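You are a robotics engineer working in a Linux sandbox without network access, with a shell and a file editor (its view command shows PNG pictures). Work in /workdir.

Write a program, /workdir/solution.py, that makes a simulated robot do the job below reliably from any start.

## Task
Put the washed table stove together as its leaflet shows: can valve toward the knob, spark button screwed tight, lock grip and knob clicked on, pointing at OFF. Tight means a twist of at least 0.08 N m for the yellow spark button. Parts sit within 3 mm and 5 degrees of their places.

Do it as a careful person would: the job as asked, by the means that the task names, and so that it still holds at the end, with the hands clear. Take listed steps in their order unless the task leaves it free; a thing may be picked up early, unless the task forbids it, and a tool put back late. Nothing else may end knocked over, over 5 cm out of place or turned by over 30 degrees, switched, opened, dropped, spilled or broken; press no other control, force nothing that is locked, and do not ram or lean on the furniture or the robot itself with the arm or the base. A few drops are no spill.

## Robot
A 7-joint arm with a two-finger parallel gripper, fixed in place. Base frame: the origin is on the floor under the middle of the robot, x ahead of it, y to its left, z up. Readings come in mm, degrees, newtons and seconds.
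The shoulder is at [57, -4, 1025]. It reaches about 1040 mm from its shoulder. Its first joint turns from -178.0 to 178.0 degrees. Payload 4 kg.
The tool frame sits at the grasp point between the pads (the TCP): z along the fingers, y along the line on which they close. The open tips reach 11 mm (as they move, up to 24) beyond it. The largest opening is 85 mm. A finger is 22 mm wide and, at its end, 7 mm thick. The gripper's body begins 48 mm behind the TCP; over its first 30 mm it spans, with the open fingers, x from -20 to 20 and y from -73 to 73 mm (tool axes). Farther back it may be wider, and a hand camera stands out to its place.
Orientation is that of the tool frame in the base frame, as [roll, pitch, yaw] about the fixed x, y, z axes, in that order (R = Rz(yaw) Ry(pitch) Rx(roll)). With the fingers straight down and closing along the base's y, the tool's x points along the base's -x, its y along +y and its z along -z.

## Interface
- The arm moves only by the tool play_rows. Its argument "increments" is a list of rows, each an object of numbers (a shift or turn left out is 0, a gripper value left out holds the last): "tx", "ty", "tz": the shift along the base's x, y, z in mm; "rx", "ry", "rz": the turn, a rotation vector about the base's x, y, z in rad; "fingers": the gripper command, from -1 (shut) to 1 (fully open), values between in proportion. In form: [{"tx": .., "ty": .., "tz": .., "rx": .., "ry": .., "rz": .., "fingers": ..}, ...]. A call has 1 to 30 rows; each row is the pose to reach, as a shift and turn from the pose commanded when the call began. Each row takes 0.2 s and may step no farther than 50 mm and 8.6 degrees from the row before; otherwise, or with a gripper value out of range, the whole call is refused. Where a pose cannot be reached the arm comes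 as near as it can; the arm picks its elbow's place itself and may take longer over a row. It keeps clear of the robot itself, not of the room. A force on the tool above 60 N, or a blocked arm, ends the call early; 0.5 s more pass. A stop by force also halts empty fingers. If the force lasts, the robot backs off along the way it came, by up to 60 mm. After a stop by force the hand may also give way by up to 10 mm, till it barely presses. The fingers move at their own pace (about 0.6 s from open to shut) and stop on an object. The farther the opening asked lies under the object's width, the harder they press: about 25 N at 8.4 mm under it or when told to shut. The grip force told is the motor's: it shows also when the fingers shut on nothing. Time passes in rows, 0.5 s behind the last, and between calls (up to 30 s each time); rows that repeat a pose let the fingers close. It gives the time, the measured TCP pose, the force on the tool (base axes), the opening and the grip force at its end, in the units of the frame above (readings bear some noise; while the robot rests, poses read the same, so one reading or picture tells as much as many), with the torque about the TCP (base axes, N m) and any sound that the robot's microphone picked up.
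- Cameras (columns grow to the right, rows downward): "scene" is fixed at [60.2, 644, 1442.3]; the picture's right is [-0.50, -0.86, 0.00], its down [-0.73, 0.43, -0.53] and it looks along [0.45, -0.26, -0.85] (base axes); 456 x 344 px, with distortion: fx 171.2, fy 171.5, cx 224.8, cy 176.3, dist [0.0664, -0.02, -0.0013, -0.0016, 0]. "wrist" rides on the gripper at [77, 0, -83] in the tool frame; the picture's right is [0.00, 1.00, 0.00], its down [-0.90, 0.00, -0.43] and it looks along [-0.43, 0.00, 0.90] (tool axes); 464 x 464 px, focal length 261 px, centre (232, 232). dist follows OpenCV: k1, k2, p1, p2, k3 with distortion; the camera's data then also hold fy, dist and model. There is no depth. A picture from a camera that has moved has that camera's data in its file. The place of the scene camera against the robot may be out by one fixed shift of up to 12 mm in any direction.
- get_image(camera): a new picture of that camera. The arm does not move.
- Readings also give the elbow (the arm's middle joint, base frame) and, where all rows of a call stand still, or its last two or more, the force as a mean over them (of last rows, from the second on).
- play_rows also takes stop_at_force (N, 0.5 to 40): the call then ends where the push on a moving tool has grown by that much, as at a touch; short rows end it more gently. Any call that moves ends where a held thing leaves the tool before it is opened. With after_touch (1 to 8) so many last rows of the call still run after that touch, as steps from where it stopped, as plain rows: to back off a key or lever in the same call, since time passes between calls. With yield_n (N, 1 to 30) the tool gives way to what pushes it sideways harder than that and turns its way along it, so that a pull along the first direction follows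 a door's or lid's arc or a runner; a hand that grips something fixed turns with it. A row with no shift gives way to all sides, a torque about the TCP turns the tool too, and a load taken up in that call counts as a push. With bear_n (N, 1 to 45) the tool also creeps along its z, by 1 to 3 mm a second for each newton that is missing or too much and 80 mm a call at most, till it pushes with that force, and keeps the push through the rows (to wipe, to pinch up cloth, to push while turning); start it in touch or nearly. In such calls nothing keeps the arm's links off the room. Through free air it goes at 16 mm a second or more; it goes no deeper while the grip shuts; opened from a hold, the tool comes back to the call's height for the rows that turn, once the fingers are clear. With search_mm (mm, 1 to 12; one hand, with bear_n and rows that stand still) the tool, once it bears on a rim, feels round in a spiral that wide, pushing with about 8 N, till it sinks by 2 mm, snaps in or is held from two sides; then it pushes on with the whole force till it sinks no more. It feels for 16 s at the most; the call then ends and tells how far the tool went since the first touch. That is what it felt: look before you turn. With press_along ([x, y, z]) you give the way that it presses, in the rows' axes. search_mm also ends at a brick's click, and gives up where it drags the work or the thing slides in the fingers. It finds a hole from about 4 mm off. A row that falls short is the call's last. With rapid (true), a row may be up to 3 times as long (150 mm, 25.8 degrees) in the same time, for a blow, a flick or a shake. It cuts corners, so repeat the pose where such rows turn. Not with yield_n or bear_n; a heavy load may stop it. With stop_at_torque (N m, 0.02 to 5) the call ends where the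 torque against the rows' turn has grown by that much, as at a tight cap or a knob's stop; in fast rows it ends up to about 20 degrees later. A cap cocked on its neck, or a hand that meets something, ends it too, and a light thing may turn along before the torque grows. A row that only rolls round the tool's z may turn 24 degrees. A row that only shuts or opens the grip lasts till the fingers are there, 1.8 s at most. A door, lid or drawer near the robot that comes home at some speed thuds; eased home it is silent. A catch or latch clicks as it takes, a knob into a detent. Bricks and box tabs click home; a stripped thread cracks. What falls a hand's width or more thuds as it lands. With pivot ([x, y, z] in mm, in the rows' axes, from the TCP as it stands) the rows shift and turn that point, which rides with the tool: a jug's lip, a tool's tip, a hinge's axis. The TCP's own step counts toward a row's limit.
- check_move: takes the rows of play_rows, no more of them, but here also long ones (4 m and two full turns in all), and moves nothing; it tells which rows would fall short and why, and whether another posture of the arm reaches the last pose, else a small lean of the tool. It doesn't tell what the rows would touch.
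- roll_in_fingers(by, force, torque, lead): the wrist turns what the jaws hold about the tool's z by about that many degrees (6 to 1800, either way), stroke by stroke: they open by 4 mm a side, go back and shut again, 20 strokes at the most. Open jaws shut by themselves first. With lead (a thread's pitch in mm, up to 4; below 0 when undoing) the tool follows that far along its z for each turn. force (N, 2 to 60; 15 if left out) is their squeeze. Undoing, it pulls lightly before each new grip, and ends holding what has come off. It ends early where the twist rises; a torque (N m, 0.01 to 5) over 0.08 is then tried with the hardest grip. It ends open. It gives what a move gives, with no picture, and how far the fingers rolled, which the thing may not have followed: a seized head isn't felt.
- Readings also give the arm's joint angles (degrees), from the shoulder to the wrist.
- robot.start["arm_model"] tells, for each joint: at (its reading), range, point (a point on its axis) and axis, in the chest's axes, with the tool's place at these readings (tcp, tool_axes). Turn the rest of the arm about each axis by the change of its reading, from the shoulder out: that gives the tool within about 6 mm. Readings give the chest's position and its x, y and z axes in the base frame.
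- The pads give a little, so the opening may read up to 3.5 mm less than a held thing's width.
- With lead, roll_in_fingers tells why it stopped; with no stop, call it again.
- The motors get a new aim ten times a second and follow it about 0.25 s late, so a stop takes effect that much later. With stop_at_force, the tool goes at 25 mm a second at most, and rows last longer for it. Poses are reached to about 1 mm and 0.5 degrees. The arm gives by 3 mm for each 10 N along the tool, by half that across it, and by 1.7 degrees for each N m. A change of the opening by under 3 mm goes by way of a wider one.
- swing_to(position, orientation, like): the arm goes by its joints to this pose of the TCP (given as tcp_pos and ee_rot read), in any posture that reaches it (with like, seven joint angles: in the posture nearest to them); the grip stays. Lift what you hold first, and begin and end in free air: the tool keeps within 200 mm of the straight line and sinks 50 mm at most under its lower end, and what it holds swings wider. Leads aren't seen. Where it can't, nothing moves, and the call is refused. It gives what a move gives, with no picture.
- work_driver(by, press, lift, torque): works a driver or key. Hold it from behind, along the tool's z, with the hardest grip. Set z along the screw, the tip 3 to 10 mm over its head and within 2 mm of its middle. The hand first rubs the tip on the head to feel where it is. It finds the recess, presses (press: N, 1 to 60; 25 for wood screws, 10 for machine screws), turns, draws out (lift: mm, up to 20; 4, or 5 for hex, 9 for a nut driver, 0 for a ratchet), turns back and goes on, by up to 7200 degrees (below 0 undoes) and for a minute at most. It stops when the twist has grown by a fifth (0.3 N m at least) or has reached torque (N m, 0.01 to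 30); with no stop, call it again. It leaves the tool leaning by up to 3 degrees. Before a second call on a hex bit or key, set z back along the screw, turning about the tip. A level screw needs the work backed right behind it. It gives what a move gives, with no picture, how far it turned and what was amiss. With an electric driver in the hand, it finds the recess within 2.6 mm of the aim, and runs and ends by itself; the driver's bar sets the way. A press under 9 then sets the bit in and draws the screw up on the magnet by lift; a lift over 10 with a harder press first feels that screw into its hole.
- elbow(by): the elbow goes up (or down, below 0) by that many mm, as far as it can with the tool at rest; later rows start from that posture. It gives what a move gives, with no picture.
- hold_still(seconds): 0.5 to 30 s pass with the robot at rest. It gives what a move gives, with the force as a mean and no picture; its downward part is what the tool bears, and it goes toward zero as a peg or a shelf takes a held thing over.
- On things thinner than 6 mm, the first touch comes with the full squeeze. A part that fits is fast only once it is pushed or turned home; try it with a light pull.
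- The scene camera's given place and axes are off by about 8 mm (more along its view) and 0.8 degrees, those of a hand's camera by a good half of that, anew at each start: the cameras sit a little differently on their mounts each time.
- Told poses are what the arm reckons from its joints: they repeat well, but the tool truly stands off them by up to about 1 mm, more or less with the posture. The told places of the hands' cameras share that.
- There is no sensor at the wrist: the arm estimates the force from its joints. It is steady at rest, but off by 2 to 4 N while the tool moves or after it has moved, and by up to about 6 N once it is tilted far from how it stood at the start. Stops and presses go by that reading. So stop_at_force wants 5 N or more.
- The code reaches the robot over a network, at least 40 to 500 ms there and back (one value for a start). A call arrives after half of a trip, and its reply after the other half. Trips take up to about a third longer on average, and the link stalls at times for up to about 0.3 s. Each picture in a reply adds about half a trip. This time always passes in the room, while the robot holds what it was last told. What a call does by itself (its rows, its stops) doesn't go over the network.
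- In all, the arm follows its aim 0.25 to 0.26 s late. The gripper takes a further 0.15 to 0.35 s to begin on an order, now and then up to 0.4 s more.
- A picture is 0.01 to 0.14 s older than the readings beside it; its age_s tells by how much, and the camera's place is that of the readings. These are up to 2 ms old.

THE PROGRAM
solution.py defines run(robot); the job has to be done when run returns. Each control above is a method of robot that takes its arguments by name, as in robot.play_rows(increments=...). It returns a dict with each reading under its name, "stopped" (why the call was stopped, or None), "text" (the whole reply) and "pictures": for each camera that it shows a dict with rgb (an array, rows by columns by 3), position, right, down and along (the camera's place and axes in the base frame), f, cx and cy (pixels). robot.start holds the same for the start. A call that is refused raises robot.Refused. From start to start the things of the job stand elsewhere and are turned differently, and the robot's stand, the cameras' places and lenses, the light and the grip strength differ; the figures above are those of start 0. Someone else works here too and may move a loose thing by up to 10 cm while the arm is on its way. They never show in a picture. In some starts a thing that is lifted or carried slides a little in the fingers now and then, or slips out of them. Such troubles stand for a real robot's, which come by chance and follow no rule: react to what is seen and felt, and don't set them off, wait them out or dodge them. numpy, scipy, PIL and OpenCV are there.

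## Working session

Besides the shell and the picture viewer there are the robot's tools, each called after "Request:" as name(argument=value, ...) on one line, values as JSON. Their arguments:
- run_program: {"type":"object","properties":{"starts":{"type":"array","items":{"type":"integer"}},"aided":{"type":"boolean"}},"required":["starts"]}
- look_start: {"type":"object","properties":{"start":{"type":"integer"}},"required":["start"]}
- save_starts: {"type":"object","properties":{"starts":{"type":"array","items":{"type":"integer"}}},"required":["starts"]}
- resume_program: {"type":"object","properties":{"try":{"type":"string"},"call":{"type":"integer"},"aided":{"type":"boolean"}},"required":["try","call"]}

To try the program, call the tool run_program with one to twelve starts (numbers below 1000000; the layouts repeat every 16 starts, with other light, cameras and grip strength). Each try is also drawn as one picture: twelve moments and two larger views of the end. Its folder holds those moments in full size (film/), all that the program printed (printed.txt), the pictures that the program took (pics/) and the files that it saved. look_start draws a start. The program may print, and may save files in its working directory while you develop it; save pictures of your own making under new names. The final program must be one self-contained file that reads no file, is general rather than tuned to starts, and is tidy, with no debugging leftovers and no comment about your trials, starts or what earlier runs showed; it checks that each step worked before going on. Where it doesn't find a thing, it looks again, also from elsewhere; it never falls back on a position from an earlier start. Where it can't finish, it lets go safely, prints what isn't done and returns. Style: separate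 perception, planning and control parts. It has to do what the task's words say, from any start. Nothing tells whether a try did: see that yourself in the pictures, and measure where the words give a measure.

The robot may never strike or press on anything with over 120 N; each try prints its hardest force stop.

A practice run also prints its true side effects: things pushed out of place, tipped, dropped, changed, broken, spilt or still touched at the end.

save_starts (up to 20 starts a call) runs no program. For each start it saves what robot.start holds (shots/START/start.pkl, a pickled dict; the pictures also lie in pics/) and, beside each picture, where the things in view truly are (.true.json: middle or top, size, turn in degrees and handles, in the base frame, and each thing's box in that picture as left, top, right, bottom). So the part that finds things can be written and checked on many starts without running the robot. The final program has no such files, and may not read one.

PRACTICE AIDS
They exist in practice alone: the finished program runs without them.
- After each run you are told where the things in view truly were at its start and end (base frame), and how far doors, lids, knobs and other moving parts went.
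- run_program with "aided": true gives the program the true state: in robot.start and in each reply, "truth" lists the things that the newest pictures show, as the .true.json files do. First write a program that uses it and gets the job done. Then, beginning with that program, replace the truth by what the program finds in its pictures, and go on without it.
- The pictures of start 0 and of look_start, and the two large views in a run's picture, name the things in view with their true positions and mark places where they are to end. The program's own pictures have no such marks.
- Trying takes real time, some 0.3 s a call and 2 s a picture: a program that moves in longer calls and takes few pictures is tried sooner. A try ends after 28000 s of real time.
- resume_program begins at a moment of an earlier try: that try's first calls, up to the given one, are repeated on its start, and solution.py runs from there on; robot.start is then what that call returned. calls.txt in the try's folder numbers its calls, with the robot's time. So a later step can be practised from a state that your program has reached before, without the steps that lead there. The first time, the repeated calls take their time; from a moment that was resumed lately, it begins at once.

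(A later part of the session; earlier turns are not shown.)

View /workdir/runs/022_start81/film.png

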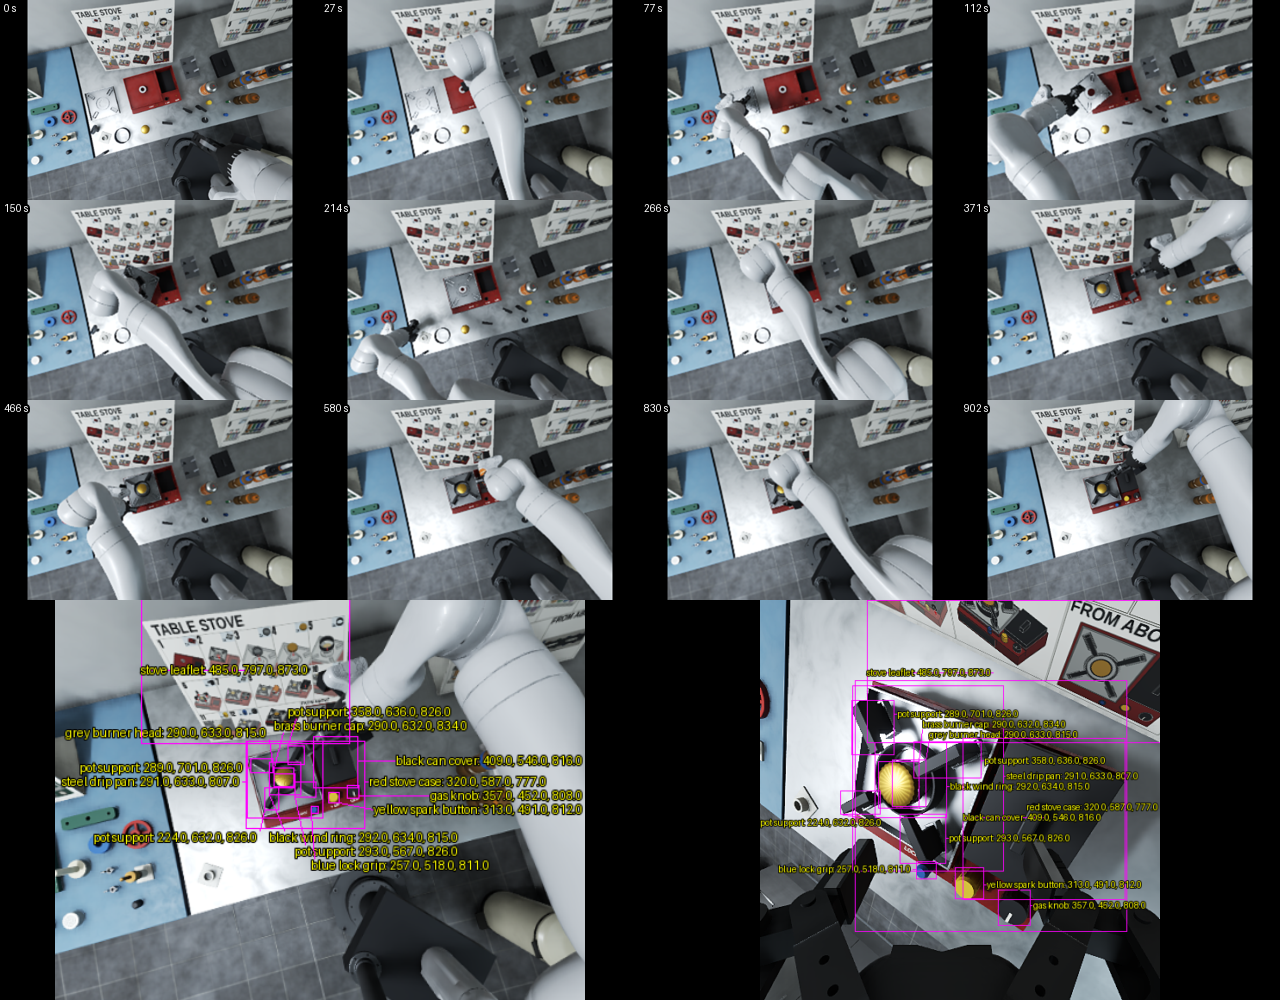

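```bash
cd /workdir && cp -r src tmp/src_ctx9 && ls -la src && wc -l src/* && cat mk.py
```

```text
total 152
drwxr-xr-x 2 agent agent  4096 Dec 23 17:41 .
drwxr-xr-x 8 agent agent  4096 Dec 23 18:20 ..
-rw-r--r-- 1 agent agent  2866 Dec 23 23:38 a_geo.py
-rw-r--r-- 1 agent agent 16325 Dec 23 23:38 b_shape.py
-rw-r--r-- 1 agent agent 10816 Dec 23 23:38 c_see.py
-rw-r--r-- 1 agent agent 34570 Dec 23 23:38 d_find.py
-rw-r--r-- 1 agent agent  4981 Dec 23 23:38 e_arm.py
-rw-r--r-- 1 agent agent 21529 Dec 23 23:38 f_plan.py
-rw-r--r-- 1 agent agent  4394 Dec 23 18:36 g_hand.py
-rw-r--r-- 1 agent agent 19917 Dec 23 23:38 h_job.py
-rw-r--r-- 1 agent agent  1052 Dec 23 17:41 y_pack.txt
-rw-r--r-- 1 agent agent  8799 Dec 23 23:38 z_debug.py
   102 src/a_geo.py
   313 src/b_shape.py
   192 src/c_see.py
   595 src/d_find.py
    97 src/e_arm.py
   381 src/f_plan.py
   106 src/g_hand.py
   398 src/h_job.py
    14 src/y_pack.txt
   137 src/z_debug.py
  2335 total
# mk.py final | mk.py dev [drops=0.3] [resume=RUN:CALL] : builds solution.py
import sys,glob,pickle,base64,zlib
a=sys.argv[1:]; o=dict(x.split('=') for x in a[1:])
s=''.join(open(f).read() for f in sorted(glob.glob('/workdir/src/[a-x]_*.py')))
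if a[0]!='final':
    d=open('/workdir/src/z_debug.py').read().replace('DROPS=0.0','DROPS='+o.get('drops','0.0'))
    if 'resume' in o:
        run,call=o['resume'].split(':'); D=pickle.load(open(glob.glob(f'/workdir/runs/{run}*')[0]+'/shots.pkl','rb'))
        c=max(k for k in D['states'] if k<=int(call)); print('resume at call',c)
        d=d.replace('RESUME=None','RESUME='+repr(base64.b64encode(zlib.compress(pickle.dumps((c,D['room'],D['states'][c]))))))
    s+='\n\n# development only\n'+open('/workdir/src/y_pack.txt').read()+d
compile(s,'solution.py','exec'); open('/workdir/solution.py','w').write(s); print(s.count('\n'),'lines')
```

```bash
cd /workdir && cat src/g_hand.py src/h_job.py
```

```text
# ======================================================================================
# Control
# ======================================================================================

class Trouble(Exception):
    """A step did not go as planned."""


class Refusal(Trouble):
    """The robot would not make a move."""


class Failure(Exception):
    """The job cannot be finished."""


class Hand:
    """Moves the tool through poses and keeps the newest readings."""

    def __init__(self, robot):
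        self.robot, self.reading, self.sounds = robot, robot.start, []
        self.held_width, self.camera, self.bias = None, None, np.eye(4)

    @property
    def pose(self):
        return self.bias @ tool_pose(self.reading)

    @property
    def opening(self):
        return self.reading["width"]

    @property
    def joints(self):
        return np.array(self.reading["joint angles"], float)

    def call(self, control, **arguments):
        """Uses a control of the robot; returns why the robot stopped, or None."""
        try:
            self.reading = getattr(self.robot, control)(**arguments)
        except self.robot.Refused as refusal:
            raise Refusal(f"the robot refused: {refusal}") from refusal
        self.sounds += str(self.reading.get("heard", "")).replace(",", " ").split()
        if self.held_width and ("left the tool" in str(self.reading["stopped"]) or self.opening < self.held_width / 2):
            self.held_width = None
            raise Trouble("it slipped out of the fingers")
        return self.reading["stopped"]

    def play(self, poses, opening=None, **options):
        """Plays the poses as rows; returns why the robot stopped, or None."""
        origin = self.pose
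        for first in range(0, len(poses), 30):
            rows = []
            for pose in poses[first:first + 30]:
                change = np.r_[pose[:3, 3] - origin[:3, 3], np.radians(rotation_vector(pose @ inverse(origin)))]
                rows.append(dict(zip(("tx", "ty", "tz", "rx", "ry", "rz"), change.tolist())))
                if opening is not None:
                    rows[-1]["fingers"] = float(np.clip(opening / 42.5 - 1, -1, 1))
            stopped = self.call("play_rows", increments=rows, **options)
            origin = poses[first + len(rows) - 1]
            if "left the tool" in str(stopped):
                nearest = min(range(first, first + len(rows)), key=lambda k: gap(poses[k], self.pose))
                return self.play(between(self.pose, poses[nearest]) + poses[nearest + 1:], opening, **options)
            if stopped or (first + 30 < len(poses) and gap(self.pose, origin) > 8):
                return stopped or "a row fell short"
        return None

    def follow(self, poses, opening=None):
        """Plays poses through free air."""
        stopped = self.play(poses, opening)
        if stopped:
            raise Trouble(stopped)

    def move(self, goal, step=25.0):
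        self.follow(between(self.pose, goal, step) + [goal])

    def feel(self, goal, step, way=UP):
        """Sinks slowly to the goal from this way, or to a touch; returns why the robot stopped, or None."""
        start = shift(*(way * (self.pose[2, 3] - goal[2, 3]) / way[2])) @ goal
        return self.play(between(start, goal, step), stop_at_force=8.0)

    def open(self, opening):
        self.held_width = None
        self.play([self.pose] * 3, opening)

    def grip(self, width):
        """Shuts the fingers; returns whether they hold something of about this width."""
        self.play([self.pose] * 3, 0)
        self.held_width = self.opening if max(width - 5, 1.0) < self.opening < width + 5 else None
        return self.held_width is not None

    def swing(self, goal, joints):
        """Goes to a pose in about this posture; returns whether the robot found a way."""
        angles = Rotation.from_matrix(goal[:3, :3]).as_euler("xyz", degrees=True)
        try:
            self.call("swing_to", position=goal[:3, 3].tolist(), orientation=angles.tolist(), like=joints.tolist())
        except Refusal:
            return False
        return True

    def view(self, camera="wrist"):
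        view = View(self.robot.get_image(camera=camera)["pictures"][camera], self.pose, self.opening)
        if camera == "wrist" and self.camera is not None:
            view.tool = view.told @ inverse(self.camera)
        return view


STOVE_VIEWS = [(300, 30, 0, 25), (230, 0, 100, 0), (230, 0, -100, 0), (300, -30, 0, 25)]
SURVEY = [(220, -20), (470, -20), (470, -210), (340, -260), (220, -210), (85, -260), (-50, -210), (-185, -260),
          (-320, -210), (-320, -20)]
HOPS = [(0, 0), (-1.2, 0), (1.2, 0), (0, 1.1), (0, -1.1), (-2.4, 0), (2.4, 0), (-1.2, -1.1), (1.2, 1.1), (-1.2, 1.1),
        (1.2, -1.1), (0, 2.2), (0, -2.2)]
STEPS = [PAN, HEAD, CAP, RING, SUPPORT, CRADLE, CAN, COVER, BATTERY, BUTTON, LOCK, KNOB]
HELD_BY = {PAN: HEAD, HEAD: CAP, CRADLE: CAN, CAN: COVER, BATTERY: BUTTON, BUTTON: BUTTON}


class Job:
    def __init__(self, robot):
        self.hand, self.arm = Hand(robot), Arm(robot.start)
        self.world = self.planner = self.plan = None

    # ---- moving about

    def glide(self, goal):
        poses = crossing(self.arm, self.hand.pose, self.hand.joints[6], goal, 38)
        self.hand.play(through([self.arm.within_reach(pose) for pose in poses]))

    def straighten(self, drift=20):
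        """Swings the elbow back upright, in steps so small that the tool stays where it is."""
        pose, joints = self.hand.pose, self.hand.joints
        if abs(wrap(joints[2])) > drift:
            for share in np.linspace(0, 1, int(abs(wrap(joints[2])) / 28) + 2)[1:]:
                if not self.hand.swing(pose, joints + share * wrap(self.arm.joints(pose) - joints)):
                    return

    def travel(self, goal, opening=None):
        """Goes to the lowest clear pose above the goal."""
        hand, widest = self.hand, max(self.hand.opening, opening or 0)
        goal = self.planner.above(goal, widest)
        for drift in (25, 0, 0):
            self.straighten(drift)
            hand.follow(self.planner.route(hand.pose, hand.joints[6], goal, widest), opening)
            if gap(hand.pose, goal) < 8 and angle_between(hand.pose, goal) < 3:
                return self.straighten()
        raise Trouble("the arm fell short")

    def rise(self):
        """Draws the hand clear of what is round it, gently at first."""
        hand, world = self.hand, self.world
        way = UP if world.load else self.planner.way_out(hand.pose, hand.opening, world.all_but())[0]
        first = shift(*(way * (15 if way is UP else 35))) @ hand.pose
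        if hand.play(between(hand.pose, first, 4), stop_at_force=25) and world.load:
            raise Trouble("it is stuck")
        hand.follow(through([hand.pose, self.planner.above(first, hand.opening)], 25))

    # ---- looking

    def look(self):
        return self.world.adopt(self.hand.view())

    def look_at_load(self):
        world, view = self.world, self.look()
        world.load.follow(view, world.hiders(self.hand.pose[:3, 3]))
        return world.adopt(view)

    def look_round(self, point, distance=280):
        views = []
        for side, lean in ((-25, 10), (0, 45), (25, 10)):
            self.travel(self.planner.aloft(self.arm.viewpoint(point, distance, side, lean=lean), 85), 85)
            views.append(self.look())
        return views

    def glimpses(self):
        """Views of the stove with its rough pose: first from where the scene camera shows red, then from all round."""
        places = [reddest_place(self.hand.view("scene"))]
        places += [carry(turn(z=bearing), (550, 0, TABLE_GUESS)) for bearing in (0, 50, 100, -50, -100)]
        for near in places:
            for distance in (370, 400, 340):
                if near is not None:
                    pose = self.arm.viewpoint(near, distance)
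                    if not self.hand.swing(pose, self.arm.joints(pose)):
                        self.glide(pose)
                    view = self.hand.view()
                    near = reddest_place(view)
                    if near is not None and (case := find_case(view, near)) is not None:
                        yield view, case

    def find_stove(self):
        """Looks at the stove and over the table round it, and calibrates the hand's camera; returns the views."""
        def view_at(case, point, *how):
            self.glide(self.arm.viewpoint(carry(case, point), *how))
            return self.hand.view()

        for first, case in self.glimpses():
            views = [first] + [view_at(case, (0, -20, 60), *how) for how in STOVE_VIEWS]
            if calibration := calibrate(views, case):
                rough = World(*calibration)
                views += [view_at(rough.case.pose, (x, y, 0), 370) for x, y in SURVEY]
                showing = [view for view in views if rough.shown(rough.case, rough.adopt(view)) > 150]
                if calibration := calibrate(showing, rough.case.pose):
                    self.world = World(*calibration)
                    self.planner = Planner(self.arm, self.world)
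                    return [self.world.adopt(view) for view in views]
        raise Failure("the stove is not to be found")

    def survey(self):
        """Finds the stove, the parts and the obstacles."""
        views = self.find_stove()
        world = self.world
        self.hand.camera, self.hand.bias = reconcile(views)
        world.take_stock(views)
        world.map_obstacles(views)
        world.things += [Thing(kind, world.case.pose, lost=True) for kind in STEPS
                         for _ in range(LOOSE[kind] - sum(thing.kind is kind for thing in world.things))]
        for thing in world.things:
            if thing.lost:
                with contextlib.suppress(Trouble, Failure):
                    self.seek(thing)
                world.map_obstacles(views)

    def look_past_load(self):
        """Views from where the load hides least of the stove."""
        world, start, view, views = self.world, self.hand.pose, self.look(), []
        steps = [np.array([x, y, 110.0]) for x, y in itertools.product(range(-210, 211, 70), repeat=2)]
        steps = [step for step in steps if self.arm.strain(shift(*step) @ start) < 1
                 and world.over_table(start[:3, 3] + step, max(30, 0.8 * world.load.thing.kind.radius))]
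        steps.sort(key=lambda step: -world.shown(world.case, view, step))
        while steps and len(views) < 3:
            self.travel(self.planner.aloft(shift(*steps[0]) @ start, self.hand.opening))
            views.append(self.look_at_load())
            steps = [step for step in steps if np.linalg.norm(step - steps[0]) > 90]
        return views or [view]

    def find_stove_again(self):
        world = self.world
        for distance in (330, 400):
            views = self.look_past_load() if world.load else self.look_round(world.case.middle, distance)
            if world.follow_case(views) or world.recover_case(views):
                return
        raise Trouble("the stove is not in sight")

    def recover(self, views, point):
        """Searches the views for each lost thing, the largest first, and looks closer at what shows only faintly."""
        world = self.world
        for thing in sorted((thing for thing in world.things if thing.lost), key=lambda thing: -thing.kind.radius):
            seats = seats_for(thing.kind, world, 1) if thing.kind in self.due()[:1] else []
            places = [seated(seat) for seat in seats]
            if FAINT < world.recover(thing, views, point, places) < CLEAR:
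                first = thing.middle
                like = world.recover(thing, views + self.look_round(first, 220), first, places)
                thing.lost |= like < 0.55 and np.linalg.norm(thing.middle - first) > 12
            if not thing.lost:
                thing.seat = next((seat for seat in seats if thing.kind.fits(thing.pose, seated(seat))), None)

    def review(self, point, distance=280):
        """Looks afresh at what is round a point, and searches there for what is no longer where it was."""
        world, point = self.world, np.r_[point[:2], self.world.table + 40]
        views = self.look_round(point, distance)
        if world.in_sight(world.case, views) and not world.follow_case(views):
            self.find_stove_again()
        self.recover(views, point)
        fitted = [thing.kind for thing in world.things if thing.seat]
        moved = [thing for thing in world.near(point, 130, world.case)
                 if not (thing.seat and HELD_BY.get(thing.kind) in fitted) and world.in_sight(thing, views)
                 and not (world.sits(thing, seated(thing.seat), views) if thing.seat
                          else world.refit(thing, views) >= SHOWN)]
        seats = [thing.seat for thing in moved]
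        for thing in moved:
            thing.lost, thing.seat = True, None
        if moved:
            self.recover(views, point)
        for thing, seat in zip(moved, seats):
            if thing.lost and seat and not world.seen_through(thing, seated(seat), views):
                thing.lost, thing.seat = False, seat

    def seek(self, thing):
        """Searches the table for a lost thing, from where it was last seen outward."""
        places = [carry(self.world.case.pose, (x, y, 0)) for x, y in SURVEY + [(-75, 0), (75, 0)]]
        places.sort(key=lambda place: np.linalg.norm(place - thing.middle))
        for distance, place in itertools.product((280, 220), places):
            self.review(place, distance)
            if not thing.lost:
                return
        raise Failure(f"the {thing.kind.name} is not to be found")

    # ---- handling

    def pick(self, plan):
        hand, world, thing, grip = self.hand, self.world, plan.thing, plan.grip
        way = self.planner.way_out(thing.pose @ grip.tool, grip.wide, world.all_but())[0]

        def hovering(height):
            tool, top = thing.pose @ grip.tool, carry(thing.pose, thing.kind.corners)[:, 2].max()
            lowest = carry(tool, (0, 0, tip_reach(grip.wide)))[2] - 11 * np.hypot(*tool[:2, 2])
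            return shift(*(way * (top + height - lowest) / way[2])) @ tool

        self.travel(hovering(12), grip.wide)
        for height in (12, 6):
            view = self.look()
            least = DENIED if world.on_stove(thing) else SHOWN
            if world.in_sight(thing, [view]) and world.refit(thing, [view]) < least and not thing.doubted:
                thing.doubted = True
                raise Trouble("it is not where it was")
            hand.move(hovering(height))
        tool, thing.doubted = thing.pose @ grip.tool, False
        if hand.feel(tool, 4, way) and gap(hand.pose, tool) > 2.5 or not hand.grip(grip.width):
            self.planner.failed.append(tool)
            world.phantoms += [thing.middle] * (hand.opening < 1)
            hand.open(grip.wide)
            raise Trouble("the fingers did not get hold of it")
        view = self.look()
        resting = world.rested(thing.kind, thing.pose) is not None
        world.refit(thing, [view], 5, (0.3, 0.3, 0.02, 0.1, 0.1, 0.5) if resting else (1, 1, 0.7, 2, 2, 2))
        world.load, thing.seat = Load(thing, carry(inverse(grip.tool), grip.touch), view), None
        self.rise()

    def tool_at(self, seat, height, aside=(0, 0)):
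        """The pose that holds the load so far above its seat, and so far along and across the pads."""
        tool = seated(seat, height) @ inverse(self.world.load.held)
        across = unit(tool[:3, 1] * [1, 1, 0])
        return shift(*(aside[0] * np.cross([0, 0, 1], across) + aside[1] * across)) @ tool

    def sight_seat(self, seat, views, anchor, least):
        """Follows the stove and the bearer of the seat; returns False if the newest view shows the stove too poorly."""
        world = self.world
        world.place(world.case, anchor)
        shown = [world.shown(world.case, view) for view in views]
        if shown[-1] > 30 and world.refit(world.case, views[-1:], 4, (0.3, 0.3, 0, 0, 0, 0.1), 0.0) < least:
            return False
        if sum(shown) > 150:
            world.refit(world.case, views, 5, (0.3, 0.3, 0, 0, 0, 0.1))
        else:
            world.refit(world.case, views, 0, (0.1, 0.1, 0, 0, 0, 0.03))
        if seat.host is not world.case:
            world.refit(seat.host, views, 3, (0.3, 0.3, 0, 0, 0, 0.2), 0.4)
        return True

    def approach(self, seat, least):
        """Brings the load right over its seat; looks for the stove if it shows less well there than this."""
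        self.travel(self.tool_at(seat, seat.entry + 15))
        views, anchor = [], self.world.case.pose
        for height in (seat.entry + 12, seat.entry + 4):
            views.append(self.look_at_load())
            if seat.host and not self.sight_seat(seat, views, anchor, least):
                self.rise()
                self.find_stove_again()
                return self.approach(seat, 0.0)
            self.hand.move(self.tool_at(seat, height))

    def insert(self, plan, hops):
        """Sinks the load into its seat, a little aside each time that it meets a rim; returns whether it is in."""
        hand, load, seat, kind = self.hand, self.world.load, plan.seat, plan.thing.kind
        clicks = seat.host and kind in (LOCK, KNOB)
        for k, aside in enumerate(hops):
            if k:
                raised = shift(z=self.tool_at(seat, seat.entry + 8)[2, 3] - hand.pose[2, 3]) @ hand.pose
                over = self.tool_at(seat, seat.entry + 4, aside)
                hand.play(between(hand.pose, raised, 10) + between(raised, over, 2))
            hand.sounds.clear()
            hand.feel(self.tool_at(seat, plan.drop or (-6 if clicks else -2), aside), 1.5)
            self.look_at_load()
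            left = carry(hand.pose @ load.held, kind.corners) - carry(seated(seat, plan.drop), kind.corners)
            if ("snap" in hand.sounds) if clicks else left[:, 2].max() < seat.caught:
                return True
        return False

    def put(self, plan):
        hand, world, seat = self.hand, self.world, plan.seat
        self.approach(seat, DENIED)
        if not self.insert(plan, HOPS[:5]):
            if gap(world.load.held, world.load.gripped) > 2.5:
                raise Trouble("it has slid in the fingers")
            self.rise()
            self.approach(seat, FAINT)
            if not self.insert(plan, HOPS):
                raise Trouble("it does not go in")
        hand.open(plan.grip.loose)
        plan.thing.pose, world.load = seated(seat), None
        if plan.thing.kind is BUTTON and seat.host:
            self.screw(plan)
        self.rise()
        hand.open(85)
        if plan.thing.kind is CAN and seat.host:
            self.centre(plan)

    def centre(self, plan):
        """Pinches the can again if it has dropped askew into its cradle, and draws it to the middle."""
        hand, world, can = self.hand, self.world, plan.thing
        for _ in range(3):
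            views = [self.look()]
            world.refit(world.case, views, 5, (0.5, 0.5, 0, 0, 0, 0.2), 0.5)
            place, tool = seated(plan.seat), seated(plan.seat, plan.drop) @ plan.grip.tool
            if world.refit(can, views, 6, (2, 2, 0.3, 0.3, 0.3, 0.5)) < SHOWN or CAN.astray(can.pose, place)[0] < 1.2:
                return
            start = shift(*(place[:3, 2] * ((can.middle - carry(place, CAN.middle)) @ place[:3, 2]))) @ tool
            self.travel(start, plan.grip.loose)
            if not hand.feel(start, 4) and hand.grip(plan.grip.width):
                hand.move(tool)
                hand.move(tool)
            hand.open(plan.grip.loose)
            can.pose = place
            self.rise()
            hand.open(85)

    def screw(self, plan):
        """Screws the button tight; undoes it again if it jams early or never gets tight."""
        hand, rolled = self.hand, 0
        for tips in (81, 79.5, 78.5, 78.5, 78.5):
            hand.open(plan.grip.loose + 4)
            hand.move(flat(*plan.thing.pose[:2, 3], self.world.table + tips + tip_reach(plan.grip.width),
                           yaw_of(hand.pose) + 180) @ DOWN)
            stopped = hand.call("roll_in_fingers", by=800, force=25, torque=0.15, lead=1.5)
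            rolled += hand.reading["fingers rolled"]
            if stopped and hand.reading["fingers rolled"] < 60 and rolled > 500:
                return
        hand.call("roll_in_fingers", by=-1800, force=25, lead=-1.5)
        hand.open(plan.grip.loose)
        raise Trouble("it does not screw in")

    def check(self, plan):
        """Notes the part as fitted if a picture shows it in its seat; the button has shown that by getting tight."""
        world, thing, seat, views = self.world, plan.thing, plan.seat, [self.look()]
        world.refit(world.case, views, 5, (0.5, 0.5, 0, 0, 0, 0.2), 0.5)
        if world.sits(thing, seated(seat), views) and "pop" not in self.hand.sounds or thing.kind is BUTTON:
            thing.seat = seat

    def let_go(self):
        """Sets a held part down in a free place, and draws the hand clear."""
        hand, world, plan = self.hand, self.world, self.plan
        if world.load and hand.held_width:
            back = plan._replace(seat=Seat(None, plan.thing.pose, 0, np.inf), drop=0)
            for choice in (self.planner.aside(plan.thing, plan.grip._replace(tool=inverse(world.load.held))), back):
                if choice and hand.held_width:
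                    with contextlib.suppress(Trouble):
                        self.rise()
                        self.put(choice)
        if world.load and hand.held_width:
            level = (plan.thing.middle - carry(hand.pose @ world.load.held, plan.thing.kind.middle))[:2]
            hand.play(between(hand.pose, shift(*level) @ hand.pose, 5), stop_at_force=8.0)
            hand.feel(shift(z=world.table - hand.pose[2, 3]) @ hand.pose, 5)
        if world.load:
            plan.thing.pose, plan.thing.lost, world.load = hand.pose @ world.load.held, True, None
        hand.open(max(plan.grip.loose, hand.opening))
        self.rise()

    # ---- the job

    def due(self):
        """The kinds of which a part is still to be fitted, in the leaflet's order."""
        if not self.world or not self.world.things:
            return STEPS
        return [kind for kind in STEPS if any(thing.kind is kind and not thing.seat for thing in self.world.things)]

    def attempt(self, kind):
        """Tries to bring a part of this kind to its seat or nearer to it; an unfinished plan is cleared up first."""
        things = [thing for thing in self.world.things if thing.kind is kind and not thing.seat]
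        if self.plan:
            self.let_go()
            thing, self.plan = self.plan.thing, None
            thing.lost = True
            self.review(thing.middle)
        elif any(thing.lost for thing in things):
            self.seek(next(thing for thing in things if thing.lost))
        elif plan := self.planner.next_move(kind):
            self.plan = plan
            self.pick(plan)
            self.put(plan)
            self.plan = None
            if plan.seat.host:
                self.check(plan)
            if not plan.thing.seat:
                plan.thing.lost = True
                self.review(plan.thing.middle)
        else:
            things[0].lost = True
            self.review(things[0].middle)

    def assemble(self):
        attempts = Counter()
        while self.due():
            kind = self.due()[0]
            attempts[kind] += 1
            if attempts[kind] > 16 + 4 * LOOSE[kind]:
                raise Failure(f"the {kind.name} could not be fitted")
            try:
                self.attempt(kind)
                if not self.due():
                    self.review(self.world.case.middle)
            except Trouble as trouble:
                print(f"{kind.name}: {trouble}")


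def run(robot):
    job = Job(robot)
    try:
        job.survey()
        job.assemble()
    except (Trouble, Failure) as reason:
        print(f"Giving up: {reason}.")
        with contextlib.suppress(Trouble):
            if job.plan:
                job.let_go()
    print("Not fitted: " + ", ".join(kind.name for kind in job.due()) if job.due() else "The stove is put together.")
```

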